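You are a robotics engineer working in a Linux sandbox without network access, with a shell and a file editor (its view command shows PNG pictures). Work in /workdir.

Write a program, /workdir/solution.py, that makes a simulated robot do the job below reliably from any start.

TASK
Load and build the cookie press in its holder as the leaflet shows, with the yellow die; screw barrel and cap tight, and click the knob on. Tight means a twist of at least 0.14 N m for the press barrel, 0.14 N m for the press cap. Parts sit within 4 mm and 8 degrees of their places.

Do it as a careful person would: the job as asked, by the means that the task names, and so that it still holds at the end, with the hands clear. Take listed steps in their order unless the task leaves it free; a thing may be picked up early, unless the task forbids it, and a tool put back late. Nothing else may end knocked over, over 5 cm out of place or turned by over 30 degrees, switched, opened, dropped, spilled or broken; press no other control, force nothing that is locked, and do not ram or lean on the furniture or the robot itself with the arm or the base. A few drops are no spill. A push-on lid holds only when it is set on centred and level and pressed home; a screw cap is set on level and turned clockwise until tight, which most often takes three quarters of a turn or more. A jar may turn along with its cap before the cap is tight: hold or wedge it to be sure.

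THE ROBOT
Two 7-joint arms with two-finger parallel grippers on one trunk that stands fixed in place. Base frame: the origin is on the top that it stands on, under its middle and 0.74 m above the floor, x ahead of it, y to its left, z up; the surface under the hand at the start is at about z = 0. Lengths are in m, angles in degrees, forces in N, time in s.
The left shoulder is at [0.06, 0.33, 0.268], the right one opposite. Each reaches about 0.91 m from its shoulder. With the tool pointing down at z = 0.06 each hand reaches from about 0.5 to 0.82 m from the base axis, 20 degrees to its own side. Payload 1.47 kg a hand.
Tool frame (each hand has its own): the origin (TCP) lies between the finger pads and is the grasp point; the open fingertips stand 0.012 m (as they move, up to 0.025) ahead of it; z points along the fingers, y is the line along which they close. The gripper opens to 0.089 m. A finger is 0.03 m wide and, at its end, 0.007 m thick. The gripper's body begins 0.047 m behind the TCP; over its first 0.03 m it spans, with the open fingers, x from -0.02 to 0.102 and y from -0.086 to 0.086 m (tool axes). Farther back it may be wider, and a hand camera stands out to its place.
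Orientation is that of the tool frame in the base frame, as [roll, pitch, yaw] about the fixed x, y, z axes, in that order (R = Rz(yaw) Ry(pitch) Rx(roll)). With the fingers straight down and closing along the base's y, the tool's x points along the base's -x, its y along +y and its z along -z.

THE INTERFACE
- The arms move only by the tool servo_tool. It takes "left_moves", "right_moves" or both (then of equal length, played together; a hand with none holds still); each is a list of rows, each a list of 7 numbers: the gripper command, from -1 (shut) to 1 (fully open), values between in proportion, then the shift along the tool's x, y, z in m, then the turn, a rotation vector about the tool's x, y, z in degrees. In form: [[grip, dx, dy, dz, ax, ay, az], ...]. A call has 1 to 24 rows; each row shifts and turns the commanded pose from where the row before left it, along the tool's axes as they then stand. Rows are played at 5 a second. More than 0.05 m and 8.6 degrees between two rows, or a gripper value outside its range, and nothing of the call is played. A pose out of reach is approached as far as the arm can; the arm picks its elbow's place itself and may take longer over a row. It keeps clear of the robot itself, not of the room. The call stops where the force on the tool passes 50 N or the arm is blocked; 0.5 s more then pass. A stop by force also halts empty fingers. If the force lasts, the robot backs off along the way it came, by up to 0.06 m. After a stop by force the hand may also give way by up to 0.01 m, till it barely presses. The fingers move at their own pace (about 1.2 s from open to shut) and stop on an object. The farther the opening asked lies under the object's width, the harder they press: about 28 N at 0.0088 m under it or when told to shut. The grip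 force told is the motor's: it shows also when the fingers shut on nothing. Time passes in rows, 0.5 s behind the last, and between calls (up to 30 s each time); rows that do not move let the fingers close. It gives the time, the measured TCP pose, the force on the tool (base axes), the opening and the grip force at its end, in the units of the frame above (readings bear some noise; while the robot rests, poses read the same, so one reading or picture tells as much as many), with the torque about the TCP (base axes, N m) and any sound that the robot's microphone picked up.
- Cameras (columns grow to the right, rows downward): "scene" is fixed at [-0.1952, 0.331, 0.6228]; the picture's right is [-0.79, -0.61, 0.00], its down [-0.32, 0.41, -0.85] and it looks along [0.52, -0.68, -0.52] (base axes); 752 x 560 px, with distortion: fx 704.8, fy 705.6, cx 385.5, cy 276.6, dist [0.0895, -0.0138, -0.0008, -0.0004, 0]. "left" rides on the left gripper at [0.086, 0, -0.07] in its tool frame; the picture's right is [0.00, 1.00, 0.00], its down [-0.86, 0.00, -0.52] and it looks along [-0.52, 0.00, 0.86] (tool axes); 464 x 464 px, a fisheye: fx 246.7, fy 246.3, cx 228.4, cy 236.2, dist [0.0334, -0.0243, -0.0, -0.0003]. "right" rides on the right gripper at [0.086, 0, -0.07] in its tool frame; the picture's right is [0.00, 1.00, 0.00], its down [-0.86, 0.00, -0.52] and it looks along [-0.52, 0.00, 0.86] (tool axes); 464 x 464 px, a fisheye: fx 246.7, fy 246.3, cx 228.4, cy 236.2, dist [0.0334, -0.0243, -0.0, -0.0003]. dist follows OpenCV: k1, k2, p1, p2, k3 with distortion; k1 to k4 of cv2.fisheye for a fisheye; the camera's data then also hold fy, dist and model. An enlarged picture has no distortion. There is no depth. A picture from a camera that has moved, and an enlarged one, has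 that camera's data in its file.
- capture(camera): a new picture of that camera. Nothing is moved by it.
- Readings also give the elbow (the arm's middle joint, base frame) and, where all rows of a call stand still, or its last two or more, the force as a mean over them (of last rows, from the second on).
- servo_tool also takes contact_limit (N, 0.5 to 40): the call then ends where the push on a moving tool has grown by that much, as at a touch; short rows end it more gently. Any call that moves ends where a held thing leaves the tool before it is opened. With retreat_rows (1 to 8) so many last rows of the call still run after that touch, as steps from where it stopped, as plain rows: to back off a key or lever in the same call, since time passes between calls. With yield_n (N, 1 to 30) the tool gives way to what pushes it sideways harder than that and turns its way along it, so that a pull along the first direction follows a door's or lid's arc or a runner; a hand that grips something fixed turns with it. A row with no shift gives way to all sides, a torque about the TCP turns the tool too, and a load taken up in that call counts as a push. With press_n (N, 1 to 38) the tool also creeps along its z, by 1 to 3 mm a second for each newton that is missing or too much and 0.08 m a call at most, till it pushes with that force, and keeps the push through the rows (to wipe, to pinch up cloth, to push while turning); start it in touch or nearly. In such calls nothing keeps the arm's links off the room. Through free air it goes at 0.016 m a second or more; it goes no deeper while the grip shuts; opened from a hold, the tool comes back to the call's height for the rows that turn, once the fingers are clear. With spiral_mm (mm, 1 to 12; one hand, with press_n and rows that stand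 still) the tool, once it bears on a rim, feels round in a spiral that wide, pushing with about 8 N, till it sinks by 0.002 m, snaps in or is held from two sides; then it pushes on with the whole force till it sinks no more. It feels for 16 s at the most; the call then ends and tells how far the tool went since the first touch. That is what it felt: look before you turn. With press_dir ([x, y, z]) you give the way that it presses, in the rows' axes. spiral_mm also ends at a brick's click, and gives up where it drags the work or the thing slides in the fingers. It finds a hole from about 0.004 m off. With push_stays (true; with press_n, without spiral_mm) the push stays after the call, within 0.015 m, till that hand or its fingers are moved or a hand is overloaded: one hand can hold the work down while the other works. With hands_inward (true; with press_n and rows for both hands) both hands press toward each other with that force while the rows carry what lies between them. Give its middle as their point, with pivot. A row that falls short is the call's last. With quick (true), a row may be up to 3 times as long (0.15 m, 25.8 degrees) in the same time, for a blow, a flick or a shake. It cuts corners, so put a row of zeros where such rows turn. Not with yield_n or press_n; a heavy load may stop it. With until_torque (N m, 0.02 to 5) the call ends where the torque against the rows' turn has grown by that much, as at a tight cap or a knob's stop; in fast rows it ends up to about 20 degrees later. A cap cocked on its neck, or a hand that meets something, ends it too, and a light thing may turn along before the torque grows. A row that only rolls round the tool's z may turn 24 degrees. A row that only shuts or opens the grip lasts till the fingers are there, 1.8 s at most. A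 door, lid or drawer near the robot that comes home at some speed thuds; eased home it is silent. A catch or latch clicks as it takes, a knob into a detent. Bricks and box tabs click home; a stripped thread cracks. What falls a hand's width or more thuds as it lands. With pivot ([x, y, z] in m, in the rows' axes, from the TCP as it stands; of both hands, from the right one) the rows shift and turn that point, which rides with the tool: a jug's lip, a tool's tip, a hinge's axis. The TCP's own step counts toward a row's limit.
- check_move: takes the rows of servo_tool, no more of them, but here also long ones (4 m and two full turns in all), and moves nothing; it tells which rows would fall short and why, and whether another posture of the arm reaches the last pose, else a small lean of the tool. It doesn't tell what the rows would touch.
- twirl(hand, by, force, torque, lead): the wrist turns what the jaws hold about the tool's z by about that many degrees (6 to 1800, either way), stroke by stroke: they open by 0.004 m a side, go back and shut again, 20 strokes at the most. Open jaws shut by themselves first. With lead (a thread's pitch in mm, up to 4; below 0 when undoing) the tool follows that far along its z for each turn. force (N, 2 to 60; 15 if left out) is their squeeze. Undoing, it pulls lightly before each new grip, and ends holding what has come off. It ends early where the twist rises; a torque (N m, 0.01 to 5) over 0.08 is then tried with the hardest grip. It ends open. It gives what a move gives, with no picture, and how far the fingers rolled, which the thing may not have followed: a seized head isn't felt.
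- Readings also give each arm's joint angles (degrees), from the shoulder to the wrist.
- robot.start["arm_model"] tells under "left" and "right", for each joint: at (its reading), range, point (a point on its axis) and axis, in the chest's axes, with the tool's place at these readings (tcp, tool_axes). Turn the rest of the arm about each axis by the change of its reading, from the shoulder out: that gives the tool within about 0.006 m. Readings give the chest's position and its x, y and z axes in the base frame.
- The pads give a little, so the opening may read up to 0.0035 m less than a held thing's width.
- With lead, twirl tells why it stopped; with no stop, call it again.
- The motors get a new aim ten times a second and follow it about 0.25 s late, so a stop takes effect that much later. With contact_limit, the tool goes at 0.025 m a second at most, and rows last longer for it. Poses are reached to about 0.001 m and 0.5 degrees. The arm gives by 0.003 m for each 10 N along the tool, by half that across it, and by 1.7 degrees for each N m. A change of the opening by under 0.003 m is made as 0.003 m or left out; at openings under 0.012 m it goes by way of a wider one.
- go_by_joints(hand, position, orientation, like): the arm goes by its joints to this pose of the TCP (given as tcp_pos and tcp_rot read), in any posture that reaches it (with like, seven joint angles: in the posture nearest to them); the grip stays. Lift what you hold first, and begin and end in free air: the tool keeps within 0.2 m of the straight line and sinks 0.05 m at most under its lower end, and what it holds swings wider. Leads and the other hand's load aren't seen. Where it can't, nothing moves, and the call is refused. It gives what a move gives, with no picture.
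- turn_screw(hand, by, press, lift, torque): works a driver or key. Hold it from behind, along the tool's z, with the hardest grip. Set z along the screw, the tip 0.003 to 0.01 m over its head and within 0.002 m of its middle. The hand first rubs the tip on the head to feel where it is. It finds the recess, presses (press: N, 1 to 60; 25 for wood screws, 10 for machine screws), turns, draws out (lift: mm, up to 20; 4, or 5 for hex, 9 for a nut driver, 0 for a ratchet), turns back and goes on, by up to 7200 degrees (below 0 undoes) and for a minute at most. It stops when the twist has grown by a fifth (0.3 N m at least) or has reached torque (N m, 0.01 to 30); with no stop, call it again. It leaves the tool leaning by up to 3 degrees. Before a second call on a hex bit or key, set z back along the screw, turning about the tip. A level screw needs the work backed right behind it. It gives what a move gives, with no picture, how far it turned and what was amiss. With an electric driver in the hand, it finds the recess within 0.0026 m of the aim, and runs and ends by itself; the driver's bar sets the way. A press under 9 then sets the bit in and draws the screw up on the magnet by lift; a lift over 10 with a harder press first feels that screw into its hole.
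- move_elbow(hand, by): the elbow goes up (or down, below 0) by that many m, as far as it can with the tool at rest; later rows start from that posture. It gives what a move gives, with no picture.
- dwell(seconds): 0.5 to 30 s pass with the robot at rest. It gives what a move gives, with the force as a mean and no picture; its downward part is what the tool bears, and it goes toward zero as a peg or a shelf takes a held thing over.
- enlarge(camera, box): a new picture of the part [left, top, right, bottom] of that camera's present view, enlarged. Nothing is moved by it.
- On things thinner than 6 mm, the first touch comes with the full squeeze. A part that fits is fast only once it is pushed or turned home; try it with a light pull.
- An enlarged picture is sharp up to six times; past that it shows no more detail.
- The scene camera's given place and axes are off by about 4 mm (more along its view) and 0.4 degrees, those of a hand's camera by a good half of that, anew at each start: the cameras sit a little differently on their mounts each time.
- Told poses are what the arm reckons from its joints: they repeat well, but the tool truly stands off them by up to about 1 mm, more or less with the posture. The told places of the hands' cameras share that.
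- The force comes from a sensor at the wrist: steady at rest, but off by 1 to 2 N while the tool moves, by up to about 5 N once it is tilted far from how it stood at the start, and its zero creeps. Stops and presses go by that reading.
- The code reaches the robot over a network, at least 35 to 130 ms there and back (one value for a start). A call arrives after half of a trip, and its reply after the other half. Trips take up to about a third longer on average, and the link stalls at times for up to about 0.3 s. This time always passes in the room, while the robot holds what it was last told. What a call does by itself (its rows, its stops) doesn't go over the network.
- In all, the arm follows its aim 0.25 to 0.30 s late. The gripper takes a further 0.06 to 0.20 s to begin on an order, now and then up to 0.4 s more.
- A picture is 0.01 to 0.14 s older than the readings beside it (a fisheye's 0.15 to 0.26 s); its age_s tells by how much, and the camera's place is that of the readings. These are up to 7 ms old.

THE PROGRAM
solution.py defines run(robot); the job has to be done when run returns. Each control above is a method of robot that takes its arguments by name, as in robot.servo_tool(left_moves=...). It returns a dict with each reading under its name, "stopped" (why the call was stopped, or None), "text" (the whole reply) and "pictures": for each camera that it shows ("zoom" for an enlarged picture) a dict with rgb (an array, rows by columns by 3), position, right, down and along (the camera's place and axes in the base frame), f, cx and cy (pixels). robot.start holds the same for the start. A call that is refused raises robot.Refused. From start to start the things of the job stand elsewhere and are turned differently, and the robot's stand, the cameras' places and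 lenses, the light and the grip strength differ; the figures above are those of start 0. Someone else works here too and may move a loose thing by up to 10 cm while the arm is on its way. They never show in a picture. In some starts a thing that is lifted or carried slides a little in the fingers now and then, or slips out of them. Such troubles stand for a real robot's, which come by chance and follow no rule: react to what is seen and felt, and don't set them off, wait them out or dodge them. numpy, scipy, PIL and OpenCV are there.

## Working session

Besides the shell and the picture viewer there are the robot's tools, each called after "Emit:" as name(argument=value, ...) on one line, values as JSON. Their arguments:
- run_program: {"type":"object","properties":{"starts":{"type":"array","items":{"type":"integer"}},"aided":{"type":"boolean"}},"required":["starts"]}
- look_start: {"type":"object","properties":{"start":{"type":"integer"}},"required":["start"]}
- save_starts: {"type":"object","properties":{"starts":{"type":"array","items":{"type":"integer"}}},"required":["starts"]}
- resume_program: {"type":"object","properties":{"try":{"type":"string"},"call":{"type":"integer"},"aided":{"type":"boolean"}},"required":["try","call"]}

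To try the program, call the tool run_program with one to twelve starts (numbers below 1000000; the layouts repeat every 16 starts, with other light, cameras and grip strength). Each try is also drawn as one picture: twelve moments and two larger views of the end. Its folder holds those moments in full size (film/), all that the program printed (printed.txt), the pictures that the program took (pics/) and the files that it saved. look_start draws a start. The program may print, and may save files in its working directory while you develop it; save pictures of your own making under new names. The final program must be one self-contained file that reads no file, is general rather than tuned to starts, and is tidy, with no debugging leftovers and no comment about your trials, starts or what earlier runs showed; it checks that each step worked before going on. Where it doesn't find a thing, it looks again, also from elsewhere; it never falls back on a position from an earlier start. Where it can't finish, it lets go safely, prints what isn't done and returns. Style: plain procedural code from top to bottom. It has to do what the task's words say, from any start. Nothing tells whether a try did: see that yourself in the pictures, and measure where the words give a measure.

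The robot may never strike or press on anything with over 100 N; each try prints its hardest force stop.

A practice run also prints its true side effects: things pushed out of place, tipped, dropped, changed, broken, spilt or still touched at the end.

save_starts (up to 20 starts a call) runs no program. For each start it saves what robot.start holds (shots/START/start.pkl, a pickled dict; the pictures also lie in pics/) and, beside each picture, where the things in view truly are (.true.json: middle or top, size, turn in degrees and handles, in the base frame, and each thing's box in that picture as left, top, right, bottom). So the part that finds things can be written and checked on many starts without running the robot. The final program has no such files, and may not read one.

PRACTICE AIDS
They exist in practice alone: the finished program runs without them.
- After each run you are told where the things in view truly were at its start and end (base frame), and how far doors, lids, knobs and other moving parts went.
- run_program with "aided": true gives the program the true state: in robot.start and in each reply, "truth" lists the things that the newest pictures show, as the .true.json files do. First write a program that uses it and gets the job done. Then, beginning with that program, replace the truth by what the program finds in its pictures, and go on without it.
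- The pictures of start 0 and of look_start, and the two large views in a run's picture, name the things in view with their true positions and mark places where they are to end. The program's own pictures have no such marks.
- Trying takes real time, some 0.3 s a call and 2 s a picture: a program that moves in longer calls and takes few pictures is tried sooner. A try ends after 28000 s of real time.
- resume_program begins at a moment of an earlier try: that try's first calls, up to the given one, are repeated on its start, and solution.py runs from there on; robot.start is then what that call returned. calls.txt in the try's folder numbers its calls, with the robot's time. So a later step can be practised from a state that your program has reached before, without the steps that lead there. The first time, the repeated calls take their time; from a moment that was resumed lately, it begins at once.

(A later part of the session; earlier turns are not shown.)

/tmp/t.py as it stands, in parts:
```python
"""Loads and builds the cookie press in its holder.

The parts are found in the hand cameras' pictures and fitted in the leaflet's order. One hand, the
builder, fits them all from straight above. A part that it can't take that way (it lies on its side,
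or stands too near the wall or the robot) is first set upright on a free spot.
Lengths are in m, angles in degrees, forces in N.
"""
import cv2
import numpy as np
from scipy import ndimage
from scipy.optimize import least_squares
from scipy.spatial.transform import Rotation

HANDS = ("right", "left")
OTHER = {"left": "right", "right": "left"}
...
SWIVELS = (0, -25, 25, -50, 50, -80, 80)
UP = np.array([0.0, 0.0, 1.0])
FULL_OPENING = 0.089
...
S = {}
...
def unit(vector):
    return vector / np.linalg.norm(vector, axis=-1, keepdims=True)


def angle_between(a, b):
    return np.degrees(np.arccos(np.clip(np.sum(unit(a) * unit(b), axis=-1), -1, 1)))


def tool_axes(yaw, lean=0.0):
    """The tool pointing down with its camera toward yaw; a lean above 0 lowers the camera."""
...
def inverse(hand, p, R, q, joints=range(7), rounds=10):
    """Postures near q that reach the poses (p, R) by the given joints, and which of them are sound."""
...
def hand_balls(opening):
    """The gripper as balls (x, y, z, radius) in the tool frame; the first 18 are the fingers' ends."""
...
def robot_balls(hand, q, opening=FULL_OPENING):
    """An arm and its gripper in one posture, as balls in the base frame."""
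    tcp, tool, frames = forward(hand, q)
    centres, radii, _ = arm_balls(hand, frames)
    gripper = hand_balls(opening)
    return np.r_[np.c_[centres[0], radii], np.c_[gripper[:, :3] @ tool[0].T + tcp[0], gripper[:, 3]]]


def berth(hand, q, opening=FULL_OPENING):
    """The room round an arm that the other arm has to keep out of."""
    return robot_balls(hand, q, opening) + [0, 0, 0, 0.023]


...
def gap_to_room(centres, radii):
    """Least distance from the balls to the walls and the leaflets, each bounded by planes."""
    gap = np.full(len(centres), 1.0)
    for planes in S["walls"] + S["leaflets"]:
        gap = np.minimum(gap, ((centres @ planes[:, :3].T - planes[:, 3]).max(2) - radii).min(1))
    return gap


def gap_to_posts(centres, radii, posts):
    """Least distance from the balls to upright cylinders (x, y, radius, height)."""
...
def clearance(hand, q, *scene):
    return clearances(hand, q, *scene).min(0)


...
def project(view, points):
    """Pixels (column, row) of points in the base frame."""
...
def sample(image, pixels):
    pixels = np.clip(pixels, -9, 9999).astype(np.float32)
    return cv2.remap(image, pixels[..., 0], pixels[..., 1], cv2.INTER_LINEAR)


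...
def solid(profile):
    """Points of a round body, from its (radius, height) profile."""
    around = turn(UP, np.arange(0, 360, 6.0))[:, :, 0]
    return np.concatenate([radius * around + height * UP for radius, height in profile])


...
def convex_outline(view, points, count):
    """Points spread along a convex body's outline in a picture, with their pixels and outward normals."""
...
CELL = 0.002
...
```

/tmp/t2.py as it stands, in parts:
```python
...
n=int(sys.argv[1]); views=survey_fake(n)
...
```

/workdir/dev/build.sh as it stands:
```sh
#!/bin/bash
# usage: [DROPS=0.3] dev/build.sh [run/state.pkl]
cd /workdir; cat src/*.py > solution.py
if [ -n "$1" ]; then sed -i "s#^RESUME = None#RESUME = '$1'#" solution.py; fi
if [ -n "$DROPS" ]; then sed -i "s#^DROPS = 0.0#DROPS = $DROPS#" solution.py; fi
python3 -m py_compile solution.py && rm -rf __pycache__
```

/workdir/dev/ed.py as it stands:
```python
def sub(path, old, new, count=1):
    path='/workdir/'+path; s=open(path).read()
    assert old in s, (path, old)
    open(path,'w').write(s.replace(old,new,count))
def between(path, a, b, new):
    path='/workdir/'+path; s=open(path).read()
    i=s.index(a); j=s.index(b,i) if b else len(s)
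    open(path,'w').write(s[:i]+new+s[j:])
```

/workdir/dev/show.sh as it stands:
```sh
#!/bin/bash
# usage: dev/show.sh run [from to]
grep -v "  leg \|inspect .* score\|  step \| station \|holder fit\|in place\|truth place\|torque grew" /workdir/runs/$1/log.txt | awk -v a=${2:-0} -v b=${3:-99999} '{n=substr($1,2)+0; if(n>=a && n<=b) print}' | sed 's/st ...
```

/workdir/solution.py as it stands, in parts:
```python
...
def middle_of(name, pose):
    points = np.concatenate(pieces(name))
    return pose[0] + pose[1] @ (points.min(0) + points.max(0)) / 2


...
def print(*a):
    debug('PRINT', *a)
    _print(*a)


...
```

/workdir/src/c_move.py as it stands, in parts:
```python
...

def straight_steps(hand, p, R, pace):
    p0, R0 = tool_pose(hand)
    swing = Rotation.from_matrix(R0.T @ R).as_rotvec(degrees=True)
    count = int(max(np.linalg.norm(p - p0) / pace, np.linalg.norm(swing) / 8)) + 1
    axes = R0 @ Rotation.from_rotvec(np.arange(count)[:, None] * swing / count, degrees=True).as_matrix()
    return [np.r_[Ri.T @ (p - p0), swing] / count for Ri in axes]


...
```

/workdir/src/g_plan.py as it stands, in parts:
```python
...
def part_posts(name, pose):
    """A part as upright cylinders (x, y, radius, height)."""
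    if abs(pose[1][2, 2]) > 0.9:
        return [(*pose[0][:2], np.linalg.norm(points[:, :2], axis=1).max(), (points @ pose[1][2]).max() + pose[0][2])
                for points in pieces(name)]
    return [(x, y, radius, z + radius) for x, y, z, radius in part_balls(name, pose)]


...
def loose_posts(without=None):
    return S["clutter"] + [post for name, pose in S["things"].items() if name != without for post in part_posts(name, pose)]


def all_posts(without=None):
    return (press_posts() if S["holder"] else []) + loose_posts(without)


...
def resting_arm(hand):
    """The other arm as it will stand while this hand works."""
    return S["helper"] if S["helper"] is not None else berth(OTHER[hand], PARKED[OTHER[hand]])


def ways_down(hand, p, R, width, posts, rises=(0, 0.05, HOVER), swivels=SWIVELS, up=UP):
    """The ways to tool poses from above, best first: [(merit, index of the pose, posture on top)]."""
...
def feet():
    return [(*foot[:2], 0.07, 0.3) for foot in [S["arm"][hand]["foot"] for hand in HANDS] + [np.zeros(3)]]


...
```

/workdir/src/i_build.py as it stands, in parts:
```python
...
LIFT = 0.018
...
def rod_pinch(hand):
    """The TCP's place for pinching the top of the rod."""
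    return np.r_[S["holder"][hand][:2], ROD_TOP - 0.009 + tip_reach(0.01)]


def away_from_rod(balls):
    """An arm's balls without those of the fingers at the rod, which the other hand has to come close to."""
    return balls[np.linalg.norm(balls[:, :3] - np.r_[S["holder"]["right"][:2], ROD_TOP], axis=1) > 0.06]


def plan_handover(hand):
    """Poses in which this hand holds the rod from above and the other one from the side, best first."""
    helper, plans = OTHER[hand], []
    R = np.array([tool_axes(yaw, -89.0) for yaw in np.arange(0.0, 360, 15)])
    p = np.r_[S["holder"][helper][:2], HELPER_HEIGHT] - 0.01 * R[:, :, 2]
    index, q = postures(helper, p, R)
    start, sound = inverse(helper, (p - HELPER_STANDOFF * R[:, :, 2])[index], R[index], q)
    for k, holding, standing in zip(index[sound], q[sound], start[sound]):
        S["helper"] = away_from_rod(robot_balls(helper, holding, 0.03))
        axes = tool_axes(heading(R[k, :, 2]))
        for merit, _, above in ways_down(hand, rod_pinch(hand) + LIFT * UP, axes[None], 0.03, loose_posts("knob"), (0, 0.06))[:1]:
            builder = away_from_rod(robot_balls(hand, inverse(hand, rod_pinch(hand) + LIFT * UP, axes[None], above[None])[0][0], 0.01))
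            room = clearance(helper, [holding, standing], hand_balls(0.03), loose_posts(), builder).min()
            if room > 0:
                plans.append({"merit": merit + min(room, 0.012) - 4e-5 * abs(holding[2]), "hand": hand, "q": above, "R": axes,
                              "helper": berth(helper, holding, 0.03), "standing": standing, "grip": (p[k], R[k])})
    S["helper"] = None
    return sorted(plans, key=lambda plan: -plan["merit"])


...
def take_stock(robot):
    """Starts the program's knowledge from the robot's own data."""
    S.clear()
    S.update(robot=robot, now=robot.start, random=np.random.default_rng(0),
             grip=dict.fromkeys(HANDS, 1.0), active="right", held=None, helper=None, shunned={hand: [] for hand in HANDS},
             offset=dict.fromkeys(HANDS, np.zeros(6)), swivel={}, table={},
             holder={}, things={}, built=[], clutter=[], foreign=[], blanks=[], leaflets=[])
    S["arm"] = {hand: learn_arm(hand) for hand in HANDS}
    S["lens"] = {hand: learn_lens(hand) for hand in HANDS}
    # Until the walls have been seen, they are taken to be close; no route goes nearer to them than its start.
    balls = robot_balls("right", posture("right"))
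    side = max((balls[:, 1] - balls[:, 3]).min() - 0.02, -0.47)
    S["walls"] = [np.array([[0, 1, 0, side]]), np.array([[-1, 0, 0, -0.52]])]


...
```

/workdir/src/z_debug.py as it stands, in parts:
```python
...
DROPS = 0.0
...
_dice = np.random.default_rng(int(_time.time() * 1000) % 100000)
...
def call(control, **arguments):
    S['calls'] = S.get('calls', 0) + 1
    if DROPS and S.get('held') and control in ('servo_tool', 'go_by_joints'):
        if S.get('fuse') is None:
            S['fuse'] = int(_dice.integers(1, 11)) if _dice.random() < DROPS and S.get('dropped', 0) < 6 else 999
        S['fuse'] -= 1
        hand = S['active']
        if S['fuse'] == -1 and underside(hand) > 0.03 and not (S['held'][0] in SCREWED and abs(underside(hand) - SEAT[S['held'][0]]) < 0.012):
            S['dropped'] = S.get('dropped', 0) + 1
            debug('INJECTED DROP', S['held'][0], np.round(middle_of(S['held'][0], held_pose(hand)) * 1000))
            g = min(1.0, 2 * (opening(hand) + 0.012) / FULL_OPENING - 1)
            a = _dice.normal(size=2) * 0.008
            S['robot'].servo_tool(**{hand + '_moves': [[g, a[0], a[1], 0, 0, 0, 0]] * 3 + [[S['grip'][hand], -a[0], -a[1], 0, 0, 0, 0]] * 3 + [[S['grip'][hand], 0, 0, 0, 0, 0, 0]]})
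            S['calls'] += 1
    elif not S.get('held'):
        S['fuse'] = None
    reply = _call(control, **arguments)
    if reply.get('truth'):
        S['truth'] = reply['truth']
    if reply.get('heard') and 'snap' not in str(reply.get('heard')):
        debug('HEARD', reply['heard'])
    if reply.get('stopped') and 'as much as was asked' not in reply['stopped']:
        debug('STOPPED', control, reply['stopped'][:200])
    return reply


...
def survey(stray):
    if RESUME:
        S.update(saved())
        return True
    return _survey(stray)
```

```bash
cd /workdir; W=150 dev/show.sh 046_start207 128 300 | uniq -f1 | grep -v "Looking\|things" | sed '/==== die/q' | head -40; for r in 046_start207 047_start206; do W=170 dev/show.sh $r | uniq -f1 | tail -6; done
cat > dev/final.sh <<'EOF'
#!/bin/bash
# Builds the clean program.
cd /workdir; cat src/[a-i]_*.py | grep -v '# DEBUG$' > solution.py
python3 -m py_compile solution.py && rm -rf __pycache__
grep -n -i "debug\|pickle\|open(" solution.py
wc solution.py
EOF
chmod +x dev/final.sh; dev/final.sh
python3 - <<'EOF'
import ast,re
s=open('/workdir/solution.py').read(); t=ast.parse(s)
names=[n.name for n in t.body if isinstance(n,ast.FunctionDef)]+[x.id for n in t.body if isinstance(n,ast.Assign) for x in n.targets if isinstance(x,ast.Name)]
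used=[n.id for n in ast.walk(t) if isinstance(n,ast.Name) and isinstance(n.ctx,ast.Load)]
print('unused',[n for n in names if n not in used]); print('dupes',[n for n in set(names) if names.count(n)>1])
import builtins
for f in t.body:
    if isinstance(f,ast.FunctionDef):
        st={n.id for n in ast.walk(f) if isinstance(n,ast.Name) and isinstance(n.ctx,ast.Store)}|{a.arg for n in ast.walk(f) if isinstance(n,ast.arguments) for a in n.args+([n.vararg] if n.vararg else [])+([n.kwarg] if n.kwarg else [])}|{n.name for n in ast.walk(f) if isinstance(n,(ast.FunctionDef,ast.ExceptHandler)) and n is not f}
        ld={n.id for n in ast.walk(f) if isinstance(n,ast.Name) and isinstance(n.ctx,ast.Load)}
        u=st-ld-{'_'}; und=ld-st-set(names)-set(dir(builtins))-{'np','cv2','ndimage','least_squares','Rotation'}
        if u or und: print(f.name,'unused locals',u,'undefined',und)
print('long lines',[(i+1,len(l)) for i,l in enumerate(s.split('\n')) if len(l)>125])
print('no docstring',[f.name for f in t.body if isinstance(f,ast.FunctionDef) and not ast.get_docstring(f) and f.end_lineno-f.lineno>4])
EOF
```

```text
[128] ==== ring 202.4
[128] pick ring left lean 30 [63. 33. -1. 90. 34. 66. 65.]
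[132]    truth inspect ring error [-1.3 -0.5 -0.2] tilt 180 yaw 20.0 
[141] gripped l [0.242, -0.2398, 0.0287] yaw 19.8 F [0.1, -0.6, 0.8] Tz -0.04 w 0.054 27.7  
[147]    truth hold ring error [ 0.1 -0.3 -1.8] tilt 90 yaw -96.0 true slide [ 1.6  0.3 -0.8]
[149] set down -0.3 l [0.2271, -0.1905, 0.0291] yaw 179.1 F [0.0, -0.4, 1.3] Tz -0.07 w 0.054 27.7 STOP15 
[151] pick ring left lean 38 [ 40.  32.  58. 110. -68.  76. -52.]
[157]    truth inspect ring error [0.7 0.5 0. ] tilt 90 yaw -90.0 
[157] pick ring left lean -0 [ 49.  24.  29. 103. -14.  57. -96.]
[161]    truth inspect ring error [-0.4  0.5  0. ] tilt 90 yaw -90.0 
[172] gripped l [0.2085, -0.2082, 0.0391] yaw -180.0 F [0.4, -0.2, 0.7] Tz 0.0 w 0.062 26.8  
[175]    truth hold ring error [-0.2  0.   0.3] tilt 90 yaw -90.0 true slide [-0.2 -0.   0.3]
[177] set down 0.2 l [0.2097, -0.1897, 0.0392] yaw 180.0 F [0.6, -0.3, 0.8] Tz 0.01 w 0.062 26.7 STOP14 
[179] pick ring left lean 38 [ 40.  32.  58. 110. -68.  76. -52.]
[183]    truth inspect ring error [1.  0.7 0. ] tilt 90 yaw -90.0 
[194] gripped l [0.1949, -0.1897, 0.0351] yaw 179.1 F [0.6, -0.1, 0.0] Tz 0.02 w 0.0624 26.6  
[200]    truth hold ring error [-0.5  1.  -1.3] tilt 1 yaw 110.0 true slide [1.7 0.5 0. ]
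[202] set down -1.1 l [0.2048, -0.1857, 0.0262] yaw -40.3 F [0.8, -0.2, 0.2] Tz -0.04 w 0.0624 27.3 STOP16 
[204] pick ring left lean -0 [ 47.  22.  30. 108. -13.  54. 133.]
[208]    truth inspect ring error [-0.2  0.4 -0.3] tilt 0 yaw 110.0 
[214] gripped l [0.2111, -0.1905, 0.0333] yaw 49.4 F [0.4, -0.3, 0.5] Tz 0.0 w 0.054 26.5  
[219]    truth hold ring error [0.3 0.3 0.2] tilt 0 yaw 90.0 true slide [-0.5  0.1  0.2]
[225] lowered ring to 11.6 l [0.3278, -0.1893, 0.0451] yaw 29.7 F [0.5, -0.5, 1.0] Tz 0.0 w 0.054 26.9 STOP20 
[230] felt ring -0.2 l [0.3281, -0.1903, 0.0572] yaw 29.7 F [0.3, -0.2, 1.1] Tz -0.01 w 0.044 0.0 STOP19 
[234] ==== die 365.6
[694] press -5.5 r [0.3303, -0.1888, 0.2018] yaw -120.4 F [-2.8, -0.2, 13.5] Tz 0.01 w 0.0 21.8  
[694]    helper l [0.3336, -0.1799, 0.1337] yaw -123.8 F [2.7, -2.2, -2.0] Tz -0.09 w 0.0096 28.1  
[695] press -6.6 r [0.3305, -0.1887, 0.2007] yaw -120.3 F [-4.5, -0.5, 17.6] Tz 0.01 w 0.0 22.1  snap
[695]    helper l [0.3339, -0.18, 0.1337] yaw -114.8 F [3.2, -2.6, -2.1] Tz -0.06 w 0.0096 28.1  snap
[702] knob down 146.3 r [0.3288, -0.1892, 0.1759] yaw -120.3 F [-0.3, 0.6, 0.3] Tz 0.01 w 0.0316 28.1 STOP13 
[714] PRINT The press is built.
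[900] press -4.2 r [0.2783, -0.1383, 0.2031] yaw -120.2 F [-3.3, -1.6, 15.1] Tz 0.02 w 0.0 21.6  
[900]    helper l [0.2829, -0.1305, 0.1346] yaw -114.3 F [2.2, 0.8, -5.8] Tz 0.04 w 0.0095 28.1  
[901] press -5.5 r [0.2785, -0.1384, 0.2018] yaw -120.2 F [-4.4, -2.7, 19.9] Tz 0.03 w 0.0 21.7  snap
[901]    helper l [0.2831, -0.1305, 0.1344] yaw -111.6 F [2.6, 0.8, -6.6] Tz 0.07 w 0.0095 27.7  snap
[908] knob down 144.7 r [0.2784, -0.14, 0.1743] yaw -120.3 F [-0.2, 0.4, 0.8] Tz 0.03 w 0.0319 27.8 STOP14 
[921] PRINT The press is built.
 1912 11646 90031 solution.py
unused ['angle_between', 'run']
dupes []
travel unused locals {None} undefined set()
anywhere unused locals {'pose'} undefined set()
long lines [(540, 126), (562, 141), (580, 126), (630, 126), (893, 126), (984, 128), (1172, 130), (1422, 129), (1748, 130), (1749, 135), (1752, 126)]
no docstring ['straight_steps', 'run']
```

```bash
cd /workdir; grep -n "" src/[a-i]_*.py | grep -v '# DEBUG$' | awk -F: '{l=$0; sub(/^[^:]*:[0-9]*:/,"",l); if(length(l)>120) print $1":"$2":"l}'
```

```text
src/c_move.py:108:            reply = call("go_by_joints", hand=hand, position=tcp[0].tolist(), orientation=angles.tolist(), like=q.tolist())
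src/e_fit.py:33:FACES = {"ring": [(0.016, 0), (0.0248, 0.022)], "cap": [(0.0228, 0), (0.0055, 0.016)], "knob": [(0.0069, 0), (0.0148, 0.024)]}
src/e_fit.py:55:    spots, pixels, normals = (np.concatenate(column) for column in zip(*(convex_outline(view, body, 120 // len(bodies)) for body in bodies)))
src/e_fit.py:73:    across = np.maximum(xx * normals[..., 0] ** 2 + 2 * xy * normals[..., 0] * normals[..., 1] + yy * normals[..., 1] ** 2, 0)
src/e_fit.py:95:        motions = [np.broadcast_to(d, spots.shape) for d in shifts] + [np.cross(a, spots - centre) / 0.03 for a in turns]
src/f_find.py:8:HUES = {"red": (0.22, 9, -13, 14), "brown": (0.13, 0.52, 15, 52), "cream": (0.13, 0.55, 60, 100), "yellow": (0.4, 9, 70, 100)}
src/f_find.py:11:GRID = np.stack(np.meshgrid(np.arange(-0.08, 0.7, CELL), np.arange(-0.75, 0.5, CELL), [0.005], indexing="ij"), -1)[:, :, 0]
src/f_find.py:45:        mask = ndimage.binary_opening((vivid > least) & (vivid < most) & (hue > first) & (hue < last)).astype(np.float32)
src/f_find.py:168:        star, face = (sample(view["rgb"], project(view, middle + np.r_[shift, 0] + solid([(radius, 0.004)]))[None]).mean()
src/g_plan.py:26:        balls += [(*(pose[0] + pose[1][:, 2] * z), np.hypot(radius, step / 2)) for z in low + step * (np.arange(count) + 0.5)]
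src/g_plan.py:52:    return S["clutter"] + [post for name, pose in S["things"].items() if name != without for post in part_posts(name, pose)]
src/g_plan.py:93:    return [(merit[k], index[k], q[k]) for k in np.argsort(-merit) if np.all(np.nanmax(np.abs(shunned - q[k]), axis=1) > 12)]
src/g_plan.py:117:    shifts = np.stack(np.meshgrid(np.arange(-0.012, 0.0125, 0.002), [0.0], np.arange(-0.03, -0.005, 0.0005)), -1).reshape(-1, 3)
src/g_plan.py:137:        rooms = clearance(hand, [way[2] for way in ways], hand_balls(FULL_OPENING), posts, resting_arm(hand)) if ways else []
src/g_plan.py:174:    room = np.minimum(gap_to_posts(points, np.zeros(1), all_posts(without=name)), gap_to_room(points, np.zeros(1)) - 0.04)
src/g_plan.py:219:    room = sum(np.minimum(gap_to_posts(moved, balls[:, 3], posts + feet()), gap_to_room(moved, balls[:, 3])).clip(-1, 0.04)
src/g_plan.py:231:        plans += [(merit - 2e-4 * abs(leans[k] - 5), hand, q, p[k], R[k], shift) for merit, k, q in starts if k in clear]
src/h_hold.py:50:    """Notes where the loose parts and the other things stand. Parts that are still in their places are left out of the search."""
src/h_hold.py:59:                cv2.fillConvexPoly(view["clear"], cv2.convexHull(project(view, body @ R.T + p).round().astype(np.int32)), 0)
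src/h_hold.py:80:    choices = {swivel: ways_down(hand, p, R, FULL_OPENING, all_posts(), (-0.07, 0.12, 0), [swivel]) for swivel in SWIVELS}
src/h_hold.py:307:    """Moves a part toward a pose that suits; where it is boxed in, a close neighbour is moved or the part is dragged."""
src/h_hold.py:309:    gaps = {part: gap_to_posts(balls[None, :, :3], balls[:, 3], part_posts(part, pose))[0] for part, pose in S["things"].items()}
src/i_build.py:58:            plain = min(gap_to_posts(behind, np.zeros(1), all_posts(name) + feet())[0], gap_to_room(behind, np.zeros(1))[0])
src/i_build.py:204:    """Fetches a part and lowers it into the press; returns the hand that is round it, its axes and its stroke, or None."""
src/i_build.py:309:        for merit, _, above in ways_down(hand, rod_pinch(hand) + LIFT * UP, axes[None], 0.03, loose_posts("knob"), (0, 0.06))[:1]:
src/i_build.py:310:            builder = away_from_rod(robot_balls(hand, inverse(hand, rod_pinch(hand) + LIFT * UP, axes[None], above[None])[0][0], 0.01))
src/i_build.py:313:                plans.append({"merit": merit + min(room, 0.012) - 4e-5 * abs(holding[2]), "hand": hand, "q": above, "R": axes,
src/i_build.py:444:             grip=dict.fromkeys(HANDS, 1.0), active="right", held=None, helper=None, shunned={hand: [] for hand in HANDS},
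```

```bash
cd /workdir; cp -r src src_047; python3 - <<'EOF'
exec(open('/workdir/dev/ed.py').read())
between_ = None
s=open('src/a_head.py').read()
a=s.index('import cv2')
s='''"""Loads and builds the cookie press in its holder.

The holder and the parts are found in the hand cameras' pictures. The parts are then fitted in the
leaflet's order, each from straight above and by whichever hand has the better room, and each is felt
or seen to be in its place before the next. A part that can't be taken that way (it lies on its side,
or stands too near a wall or the robot) is first set upright on a free spot; a part that is lost is
looked for anew. Barrel and cap are screwed till the wrist feels the twist, and the knob is pressed on
till it clicks while the other hand holds the rod.

Lengths are in m, angles in degrees, forces in N. A pose is (place, axes) in the base frame.
"""
'''+s[a:]
open('src/a_head.py','w').write(s)
sub('src/a_head.py','''def angle_between(a, b):
    return np.degrees(np.arccos(np.clip(np.sum(unit(a) * unit(b), axis=-1), -1, 1)))


''','')
sub('src/c_move.py','''            reply = call("go_by_joints", hand=hand, position=tcp[0].tolist(), orientation=angles.tolist(), like=q.tolist())''',
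'''            reply = call("go_by_joints", hand=hand, position=tcp[0].tolist(), orientation=angles.tolist(),
                         like=q.tolist())''')
sub('src/c_move.py','''def straight_steps(hand, p, R, pace):
''','''def straight_steps(hand, p, R, pace):
    """The steps (shift, turn) of a straight line to a pose, none longer than pace."""
''')
sub('src/e_fit.py','''"cap": [(0.0228, 0), (0.0055, 0.016)], "knob": [(0.0069, 0), (0.0148, 0.024)]}''','''"cap": [(0.0228, 0), (0.0055, 0.016)],
         "knob": [(0.0069, 0), (0.0148, 0.024)]}''')
sub('src/e_fit.py','''    spots, pixels, normals = (np.concatenate(column) for column in zip(*(convex_outline(view, body, 120 // len(bodies)) for body in bodies)))
    return spots, pixels, normals
''','''    outlines = [convex_outline(view, body, 120 // len(bodies)) for body in bodies]
    return [np.concatenate(column) for column in zip(*outlines)]
''')
sub('src/e_fit.py','''    across = np.maximum(xx * normals[..., 0] ** 2 + 2 * xy * normals[..., 0] * normals[..., 1] + yy * normals[..., 1] ** 2, 0)''',
'''    nx, ny = np.moveaxis(normals, -1, 0)
    across = np.maximum(xx * nx ** 2 + 2 * xy * nx * ny + yy * ny ** 2, 0)''')
sub('src/e_fit.py','''        motions = [np.broadcast_to(d, spots.shape) for d in shifts] + [np.cross(a, spots - centre) / 0.03 for a in turns]''',
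'''        motions = [np.broadcast_to(d, spots.shape) for d in shifts]
        motions += [np.cross(a, spots - centre) / 0.03 for a in turns]''')
sub('src/f_find.py','''"cream": (0.13, 0.55, 60, 100), "yellow": (0.4, 9, 70, 100)}''','''"cream": (0.13, 0.55, 60, 100),
        "yellow": (0.4, 9, 70, 100)}''')
sub('src/f_find.py','''GRID = np.stack(np.meshgrid(np.arange(-0.08, 0.7, CELL), np.arange(-0.75, 0.5, CELL), [0.005], indexing="ij"), -1)[:, :, 0]''',
'''GRID = np.stack(np.meshgrid(np.arange(-0.08, 0.7, CELL), np.arange(-0.75, 0.5, CELL), [0.005], indexing="ij"),
                axis=-1)[:, :, 0]''')
sub('src/f_find.py','''        mask = ndimage.binary_opening((vivid > least) & (vivid < most) & (hue > first) & (hue < last)).astype(np.float32)''',
'''        inside = (vivid > least) & (vivid < most) & (hue > first) & (hue < last)
        mask = ndimage.binary_opening(inside).astype(np.float32)''')
sub('src/f_find.py','''        star, face = (sample(view["rgb"], project(view, middle + np.r_[shift, 0] + solid([(radius, 0.004)]))[None]).mean()
                      for radius in (0.004, 0.016))''','''        # The die is told from other yellow things by the dark star in its middle.
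        circles = [middle + np.r_[shift, 0] + solid([(radius, 0.004)]) for radius in (0.004, 0.016)]
        star, face = (sample(view["rgb"], project(view, circle)[None]).mean() for circle in circles)''')
sub('src/g_plan.py','''        balls += [(*(pose[0] + pose[1][:, 2] * z), np.hypot(radius, step / 2)) for z in low + step * (np.arange(count) + 0.5)]''',
'''        heights = low + step * (np.arange(count) + 0.5)
        balls += [(*(pose[0] + pose[1][:, 2] * z), np.hypot(radius, step / 2)) for z in heights]''')
sub('src/g_plan.py','''    return S["clutter"] + [post for name, pose in S["things"].items() if name != without for post in part_posts(name, pose)]''',
'''    names = [name for name in S["things"] if name != without]
    return S["clutter"] + [post for name in names for post in part_posts(name, S["things"][name])]''')
sub('src/g_plan.py','''    return [(merit[k], index[k], q[k]) for k in np.argsort(-merit) if np.all(np.nanmax(np.abs(shunned - q[k]), axis=1) > 12)]''',
'''    return [(merit[k], index[k], q[k]) for k in np.argsort(-merit)
            if np.all(np.nanmax(np.abs(shunned - q[k]), axis=1) > 12)]''')
sub('src/g_plan.py','''    shifts = np.stack(np.meshgrid(np.arange(-0.012, 0.0125, 0.002), [0.0], np.arange(-0.03, -0.005, 0.0005)), -1).reshape(-1, 3)''',
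'''    across, along = np.arange(-0.012, 0.0125, 0.002), np.arange(-0.03, -0.005, 0.0005)
    shifts = np.stack(np.meshgrid(across, [0.0], along), -1).reshape(-1, 3)''')
sub('src/g_plan.py','''        rooms = clearance(hand, [way[2] for way in ways], hand_balls(FULL_OPENING), posts, resting_arm(hand)) if ways else []''',
'''        tops = [way[2] for way in ways]
        rooms = clearance(hand, tops, hand_balls(FULL_OPENING), posts, resting_arm(hand)) if ways else []''')
sub('src/g_plan.py','''    room = np.minimum(gap_to_posts(points, np.zeros(1), all_posts(without=name)), gap_to_room(points, np.zeros(1)) - 0.04)''',
'''    room = np.minimum(gap_to_posts(points, np.zeros(1), all_posts(name)), gap_to_room(points, np.zeros(1)) - 0.04)''')
sub('src/g_plan.py','''    room = sum(np.minimum(gap_to_posts(moved, balls[:, 3], posts + feet()), gap_to_room(moved, balls[:, 3])).clip(-1, 0.04)
               for moved in (balls[:, :3] + share * shifts[:, None] for share in (0.5, 1, 1.5)))''',
'''    room, radii = 0.0, balls[:, 3]
    for share in (0.5, 1, 1.5):
        moved = balls[:, :3] + share * shifts[:, None]
        room += np.minimum(gap_to_posts(moved, radii, posts + feet()), gap_to_room(moved, radii)).clip(-1, 0.04)''')
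sub('src/g_plan.py','''        plans += [(merit - 2e-4 * abs(leans[k] - 5), hand, q, p[k], R[k], shift) for merit, k, q in starts if k in clear]''',
'''        plans += [(merit - 2e-4 * abs(leans[k] - 5), hand, q, p[k], R[k], shift)
                  for merit, k, q in starts if k in clear]''')
sub('src/h_hold.py','''    """Notes where the loose parts and the other things stand. Parts that are still in their places are left out of the search."""''',
'''    """Notes where the loose parts and the other things stand; parts still in their places aren't searched for."""''')
sub('src/h_hold.py','''                cv2.fillConvexPoly(view["clear"], cv2.convexHull(project(view, body @ R.T + p).round().astype(np.int32)), 0)''',
'''                pixels = project(view, body @ R.T + p).round().astype(np.int32)
                cv2.fillConvexPoly(view["clear"], cv2.convexHull(pixels), 0)''')
sub('src/h_hold.py','''    choices = {swivel: ways_down(hand, p, R, FULL_OPENING, all_posts(), (-0.07, 0.12, 0), [swivel]) for swivel in SWIVELS}''',
'''    choices = {s: ways_down(hand, p, R, FULL_OPENING, all_posts(), (-0.07, 0.12, 0), [s]) for s in SWIVELS}''')
sub('src/h_hold.py','''    """Moves a part toward a pose that suits; where it is boxed in, a close neighbour is moved or the part is dragged."""''',
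'''    """Moves a part toward a pose that suits; if it is boxed in, a close neighbour is moved or it is dragged."""''')
sub('src/h_hold.py','''    gaps = {part: gap_to_posts(balls[None, :, :3], balls[:, 3], part_posts(part, pose))[0] for part, pose in S["things"].items()}''',
'''    gaps = {part: gap_to_posts(balls[None, :, :3], balls[:, 3], part_posts(part, pose))[0]
            for part, pose in S["things"].items()}''')
sub('src/i_build.py','''            plain = min(gap_to_posts(behind, np.zeros(1), all_posts(name) + feet())[0], gap_to_room(behind, np.zeros(1))[0])''',
'''            plain = min(gap_to_posts(behind, np.zeros(1), all_posts(name) + feet())[0],
                        gap_to_room(behind, np.zeros(1))[0])''')
sub('src/i_build.py','''    """Fetches a part and lowers it into the press; returns the hand that is round it, its axes and its stroke, or None."""''',
'''    """Fetches a part and lowers it into the press; returns the hand round it, its axes and its stroke, or None."""''')
sub('src/i_build.py','''        for merit, _, above in ways_down(hand, rod_pinch(hand) + LIFT * UP, axes[None], 0.03, loose_posts("knob"), (0, 0.06))[:1]:
            builder = away_from_rod(robot_balls(hand, inverse(hand, rod_pinch(hand) + LIFT * UP, axes[None], above[None])[0][0], 0.01))
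''','''        for merit, _, above in ways_down(hand, lifted, axes[None], 0.03, loose_posts("knob"), (0, 0.06))[:1]:
            builder = away_from_rod(robot_balls(hand, inverse(hand, lifted, axes[None], above[None])[0][0], 0.01))
''')
sub('src/i_build.py','''    helper, plans = OTHER[hand], []
''','''    helper, lifted, plans = OTHER[hand], rod_pinch(hand) + LIFT * UP, []
''')
sub('src/i_build.py','''                plans.append({"merit": merit + min(room, 0.012) - 4e-5 * abs(holding[2]), "hand": hand, "q": above, "R": axes,
                              "helper": berth(helper, holding, 0.03), "standing": standing, "grip": (p[k], R[k])})''',
'''                plans.append({"merit": merit + min(room, 0.012) - 4e-5 * abs(holding[2]),
                              "hand": hand, "q": above, "R": axes,
                              "helper": berth(helper, holding, 0.03), "standing": standing, "grip": (p[k], R[k])})''')
s=open('src/i_build.py').read()
a=s.index('    S.update(robot=robot, now=robot.start'); b=s.index('    S["arm"] = {hand: learn_arm')
s=s[:a]+'''    S.update(
        robot=robot, now=robot.start, random=np.random.default_rng(0),
        grip=dict.fromkeys(HANDS, 1.0),  # the gripper commands in force
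        active="right",  # the hand that works
        held=None,  # the part in that hand, with its pose in the tool frame
        helper=None,  # the room that the other arm takes while it holds the rod
        shunned={hand: [] for hand in HANDS},  # postures that didn't work
        offset=dict.fromkeys(HANDS, np.zeros(6)),  # the cameras' mounting errors
        table={},  # the table's colour in each camera
        holder={},  # the holder's (x, y, yaw) as each hand reckons it
        swivel={},  # the elbow's swivel at which each hand measured it
        things={},  # the poses of the loose parts
        built=[],  # the parts that are in the press
        clutter=[],  # whatever else stands on the table
        foreign=[],  # the clutter at a time when no part was missing
        blanks=[],  # places where a close look didn't find the part
        leaflets=[])
'''+s[b:]
open('src/i_build.py','w').write(s)
# drop injection for chosen parts only, early in the carry
sub('src/z_debug.py','''S['fuse'] = int(_dice.integers(1, 11)) if _dice.random() < DROPS and S.get('dropped', 0) < 6 else 999''',
'''S['fuse'] = int(_dice.integers(2, 5)) if _dice.random() < DROPS and S.get('dropped', 0) < 3 and S['held'][0] in ('cap', 'knob', 'piston', 'die', 'vanilla') else 999''')
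EOF
dev/final.sh; awk 'length>120' solution.py; cat src/[a-i]_*.py dev/t4.py > /tmp/t.py; python3 /tmp/t.py | head -4;  cat src/[a-i]_*.py dev/t24.py > /tmp/t.py; python3 /tmp/t.py; grep -n "plain table behind" -B2 -A22 src/i_build.py
```

```text
 1946 11875 91371 solution.py
16 clutter 23:  RING[r12 l30>30 w70] die r13 BARREL[r12 l38>-52 w61] cocoa l10 vanilla r13 piston r13 cap r13 KNOB[r17 l30>30 w48] 1.6s
17 clutter 19:  ring r12 die r13 BARREL[r23 l-0>0 w61] COCOA[r16 l22>22 w50] vanilla l10 PISTON[r17 l22>22 w26] cap r13 knob r14 2.3s
18 clutter 23:  RING[r16 l22>22 w70] die r13 BARREL[r14 l-45>45 w61] cocoa r13 vanilla r13 PISTON[r12 l30>30 w26] cap r9 knob r13 1.7s
19 clutter 21:  ring r13 die r13 BARREL[r23 l-0>0 w61] COCOA[r17 l22>22 w50] vanilla r13 piston r13 cap r13 KNOB[r18 l22>22 w48] 2.2s
043_start12 found axis [0.26 0.97 0.  ]
   [0.26 0.97 0.  ] fit False stage None drag ('right', array([  2.,  -0.,  -0., 131.,  -0.,  49., -58.]), 0, array([-0.04,  0.  ,  0.  ])) 1.3s
043_start0 found axis [0. 0. 1.]
   [0. 0. 1.] fit False stage None drag ('left', array([  54.,   47.,   -2.,   97.,   38.,  105., -159.]), -75, array([ 0.0386, -0.0104,  0.    ])) 4.0s
   [0.81 0.59 0.  ] fit False stage None drag ('left', array([  53.,   46.,   -2.,   97.,   38.,  106., -159.]), -75, array([ 0.0386, -0.0104,  0.    ])) 1.2s
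   [-0.59  0.81  0.  ] fit False stage None drag ('left', array([  53.,   46.,   -2.,   97.,   38.,  106., -159.]), -75, array([ 0.0386, -0.0104,  0.    ])) 1.1s
043_start3 found axis [0.97 0.26 0.  ]
   [0.97 0.26 0.  ] fit False stage None drag ('right', array([152.,   1.,   7., 151., -43.,  79., 158.]), -60, array([ 0.0104, -0.0386,  0.    ])) 1.1s
45-
46-def plan_station(hand, name):
47:    """The posture above the press from which a part goes in, with plain table behind it for the camera."""
48-    p, axes = seated(name, hand)
49-    R = np.array([tool_axes(yaw) for yaw in grasp_yaws(name, (p, axes))])
50-    low, top = WAY_IN[name][1], clearing_height(name)
51-    p[2] = low + grip_height(name)
52-    plans = []
53-    for swivels in ([S["swivel"][hand]], SWIVELS):
54-        for merit, k, q in ways_down(hand, p, R, GRIP[name][0] + JAW_PLAY, loose_posts(name), (0, top - low), swivels):
55-            eye = p + (top - low) * UP + R[k] @ S["lens"][hand]["eye"]
56-            middle = middle_of(name, (np.r_[p[:2], top], axes))
57-            behind = (eye + (middle - eye) * eye[2] / (eye[2] - middle[2]))[None, None]
58-            plain = min(gap_to_posts(behind, np.zeros(1), all_posts(name) + feet())[0],
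59-                        gap_to_room(behind, np.zeros(1))[0])
60-            stroke = free_stroke(hand, name, q) if name in SCREWED else 200
61-            if stroke >= 60:
62-                plans.append((merit + 0.15 * min(plain, 0.08) + 5e-5 * stroke, q, R[k], stroke))
63-        if plans:
64-            return max(plans, key=lambda plan: plan[0])[1:]
65-    return None
66-
67-
68-def underside(hand):
69-    pose = held_pose(hand)Traceback (most recent call last):
  File "/tmp/t.py", line 2006, in <module>
    print(s,'%.1fs'%(time.time()-t0),flush=True)
    ~~~~~^^^^^^^^^^^^^^^^^^^^^^^^^^^^^^^^^^^^^^^
BrokenPipeError: [Errno 32] Broken pipe
Exception ignored on flushing sys.stdout:
BrokenPipeError: [Errno 32] Broken pipe
```

```bash
cd /workdir; python3 - <<'EOF'
exec(open('/workdir/dev/ed.py').read())
sub('src/i_build.py','''    """The posture above the press from which a part goes in, with plain table behind it for the camera."""''','''    """The posture above the press from which a part goes in, with the tool's axes and its stroke for screwing."""''')
sub('src/i_build.py','''            eye = p + (top - low) * UP + R[k] @ S["lens"][hand]["eye"]
            middle = middle_of(name, (np.r_[p[:2], top], axes))
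            behind = (eye + (middle - eye) * eye[2] / (eye[2] - middle[2]))[None, None]
            plain = min(gap_to_posts(behind, np.zeros(1), all_posts(name) + feet())[0],
                        gap_to_room(behind, np.zeros(1))[0])
''','')
sub('src/i_build.py','merit + 0.15 * min(plain, 0.08) + 5e-5 * stroke','merit + 5e-5 * stroke')
EOF
DROPS=0.35 dev/build.sh; grep -n "^RESUME\|^DROPS" solution.py
```

```text
1979:RESUME = None
1980:DROPS = 0.35
```

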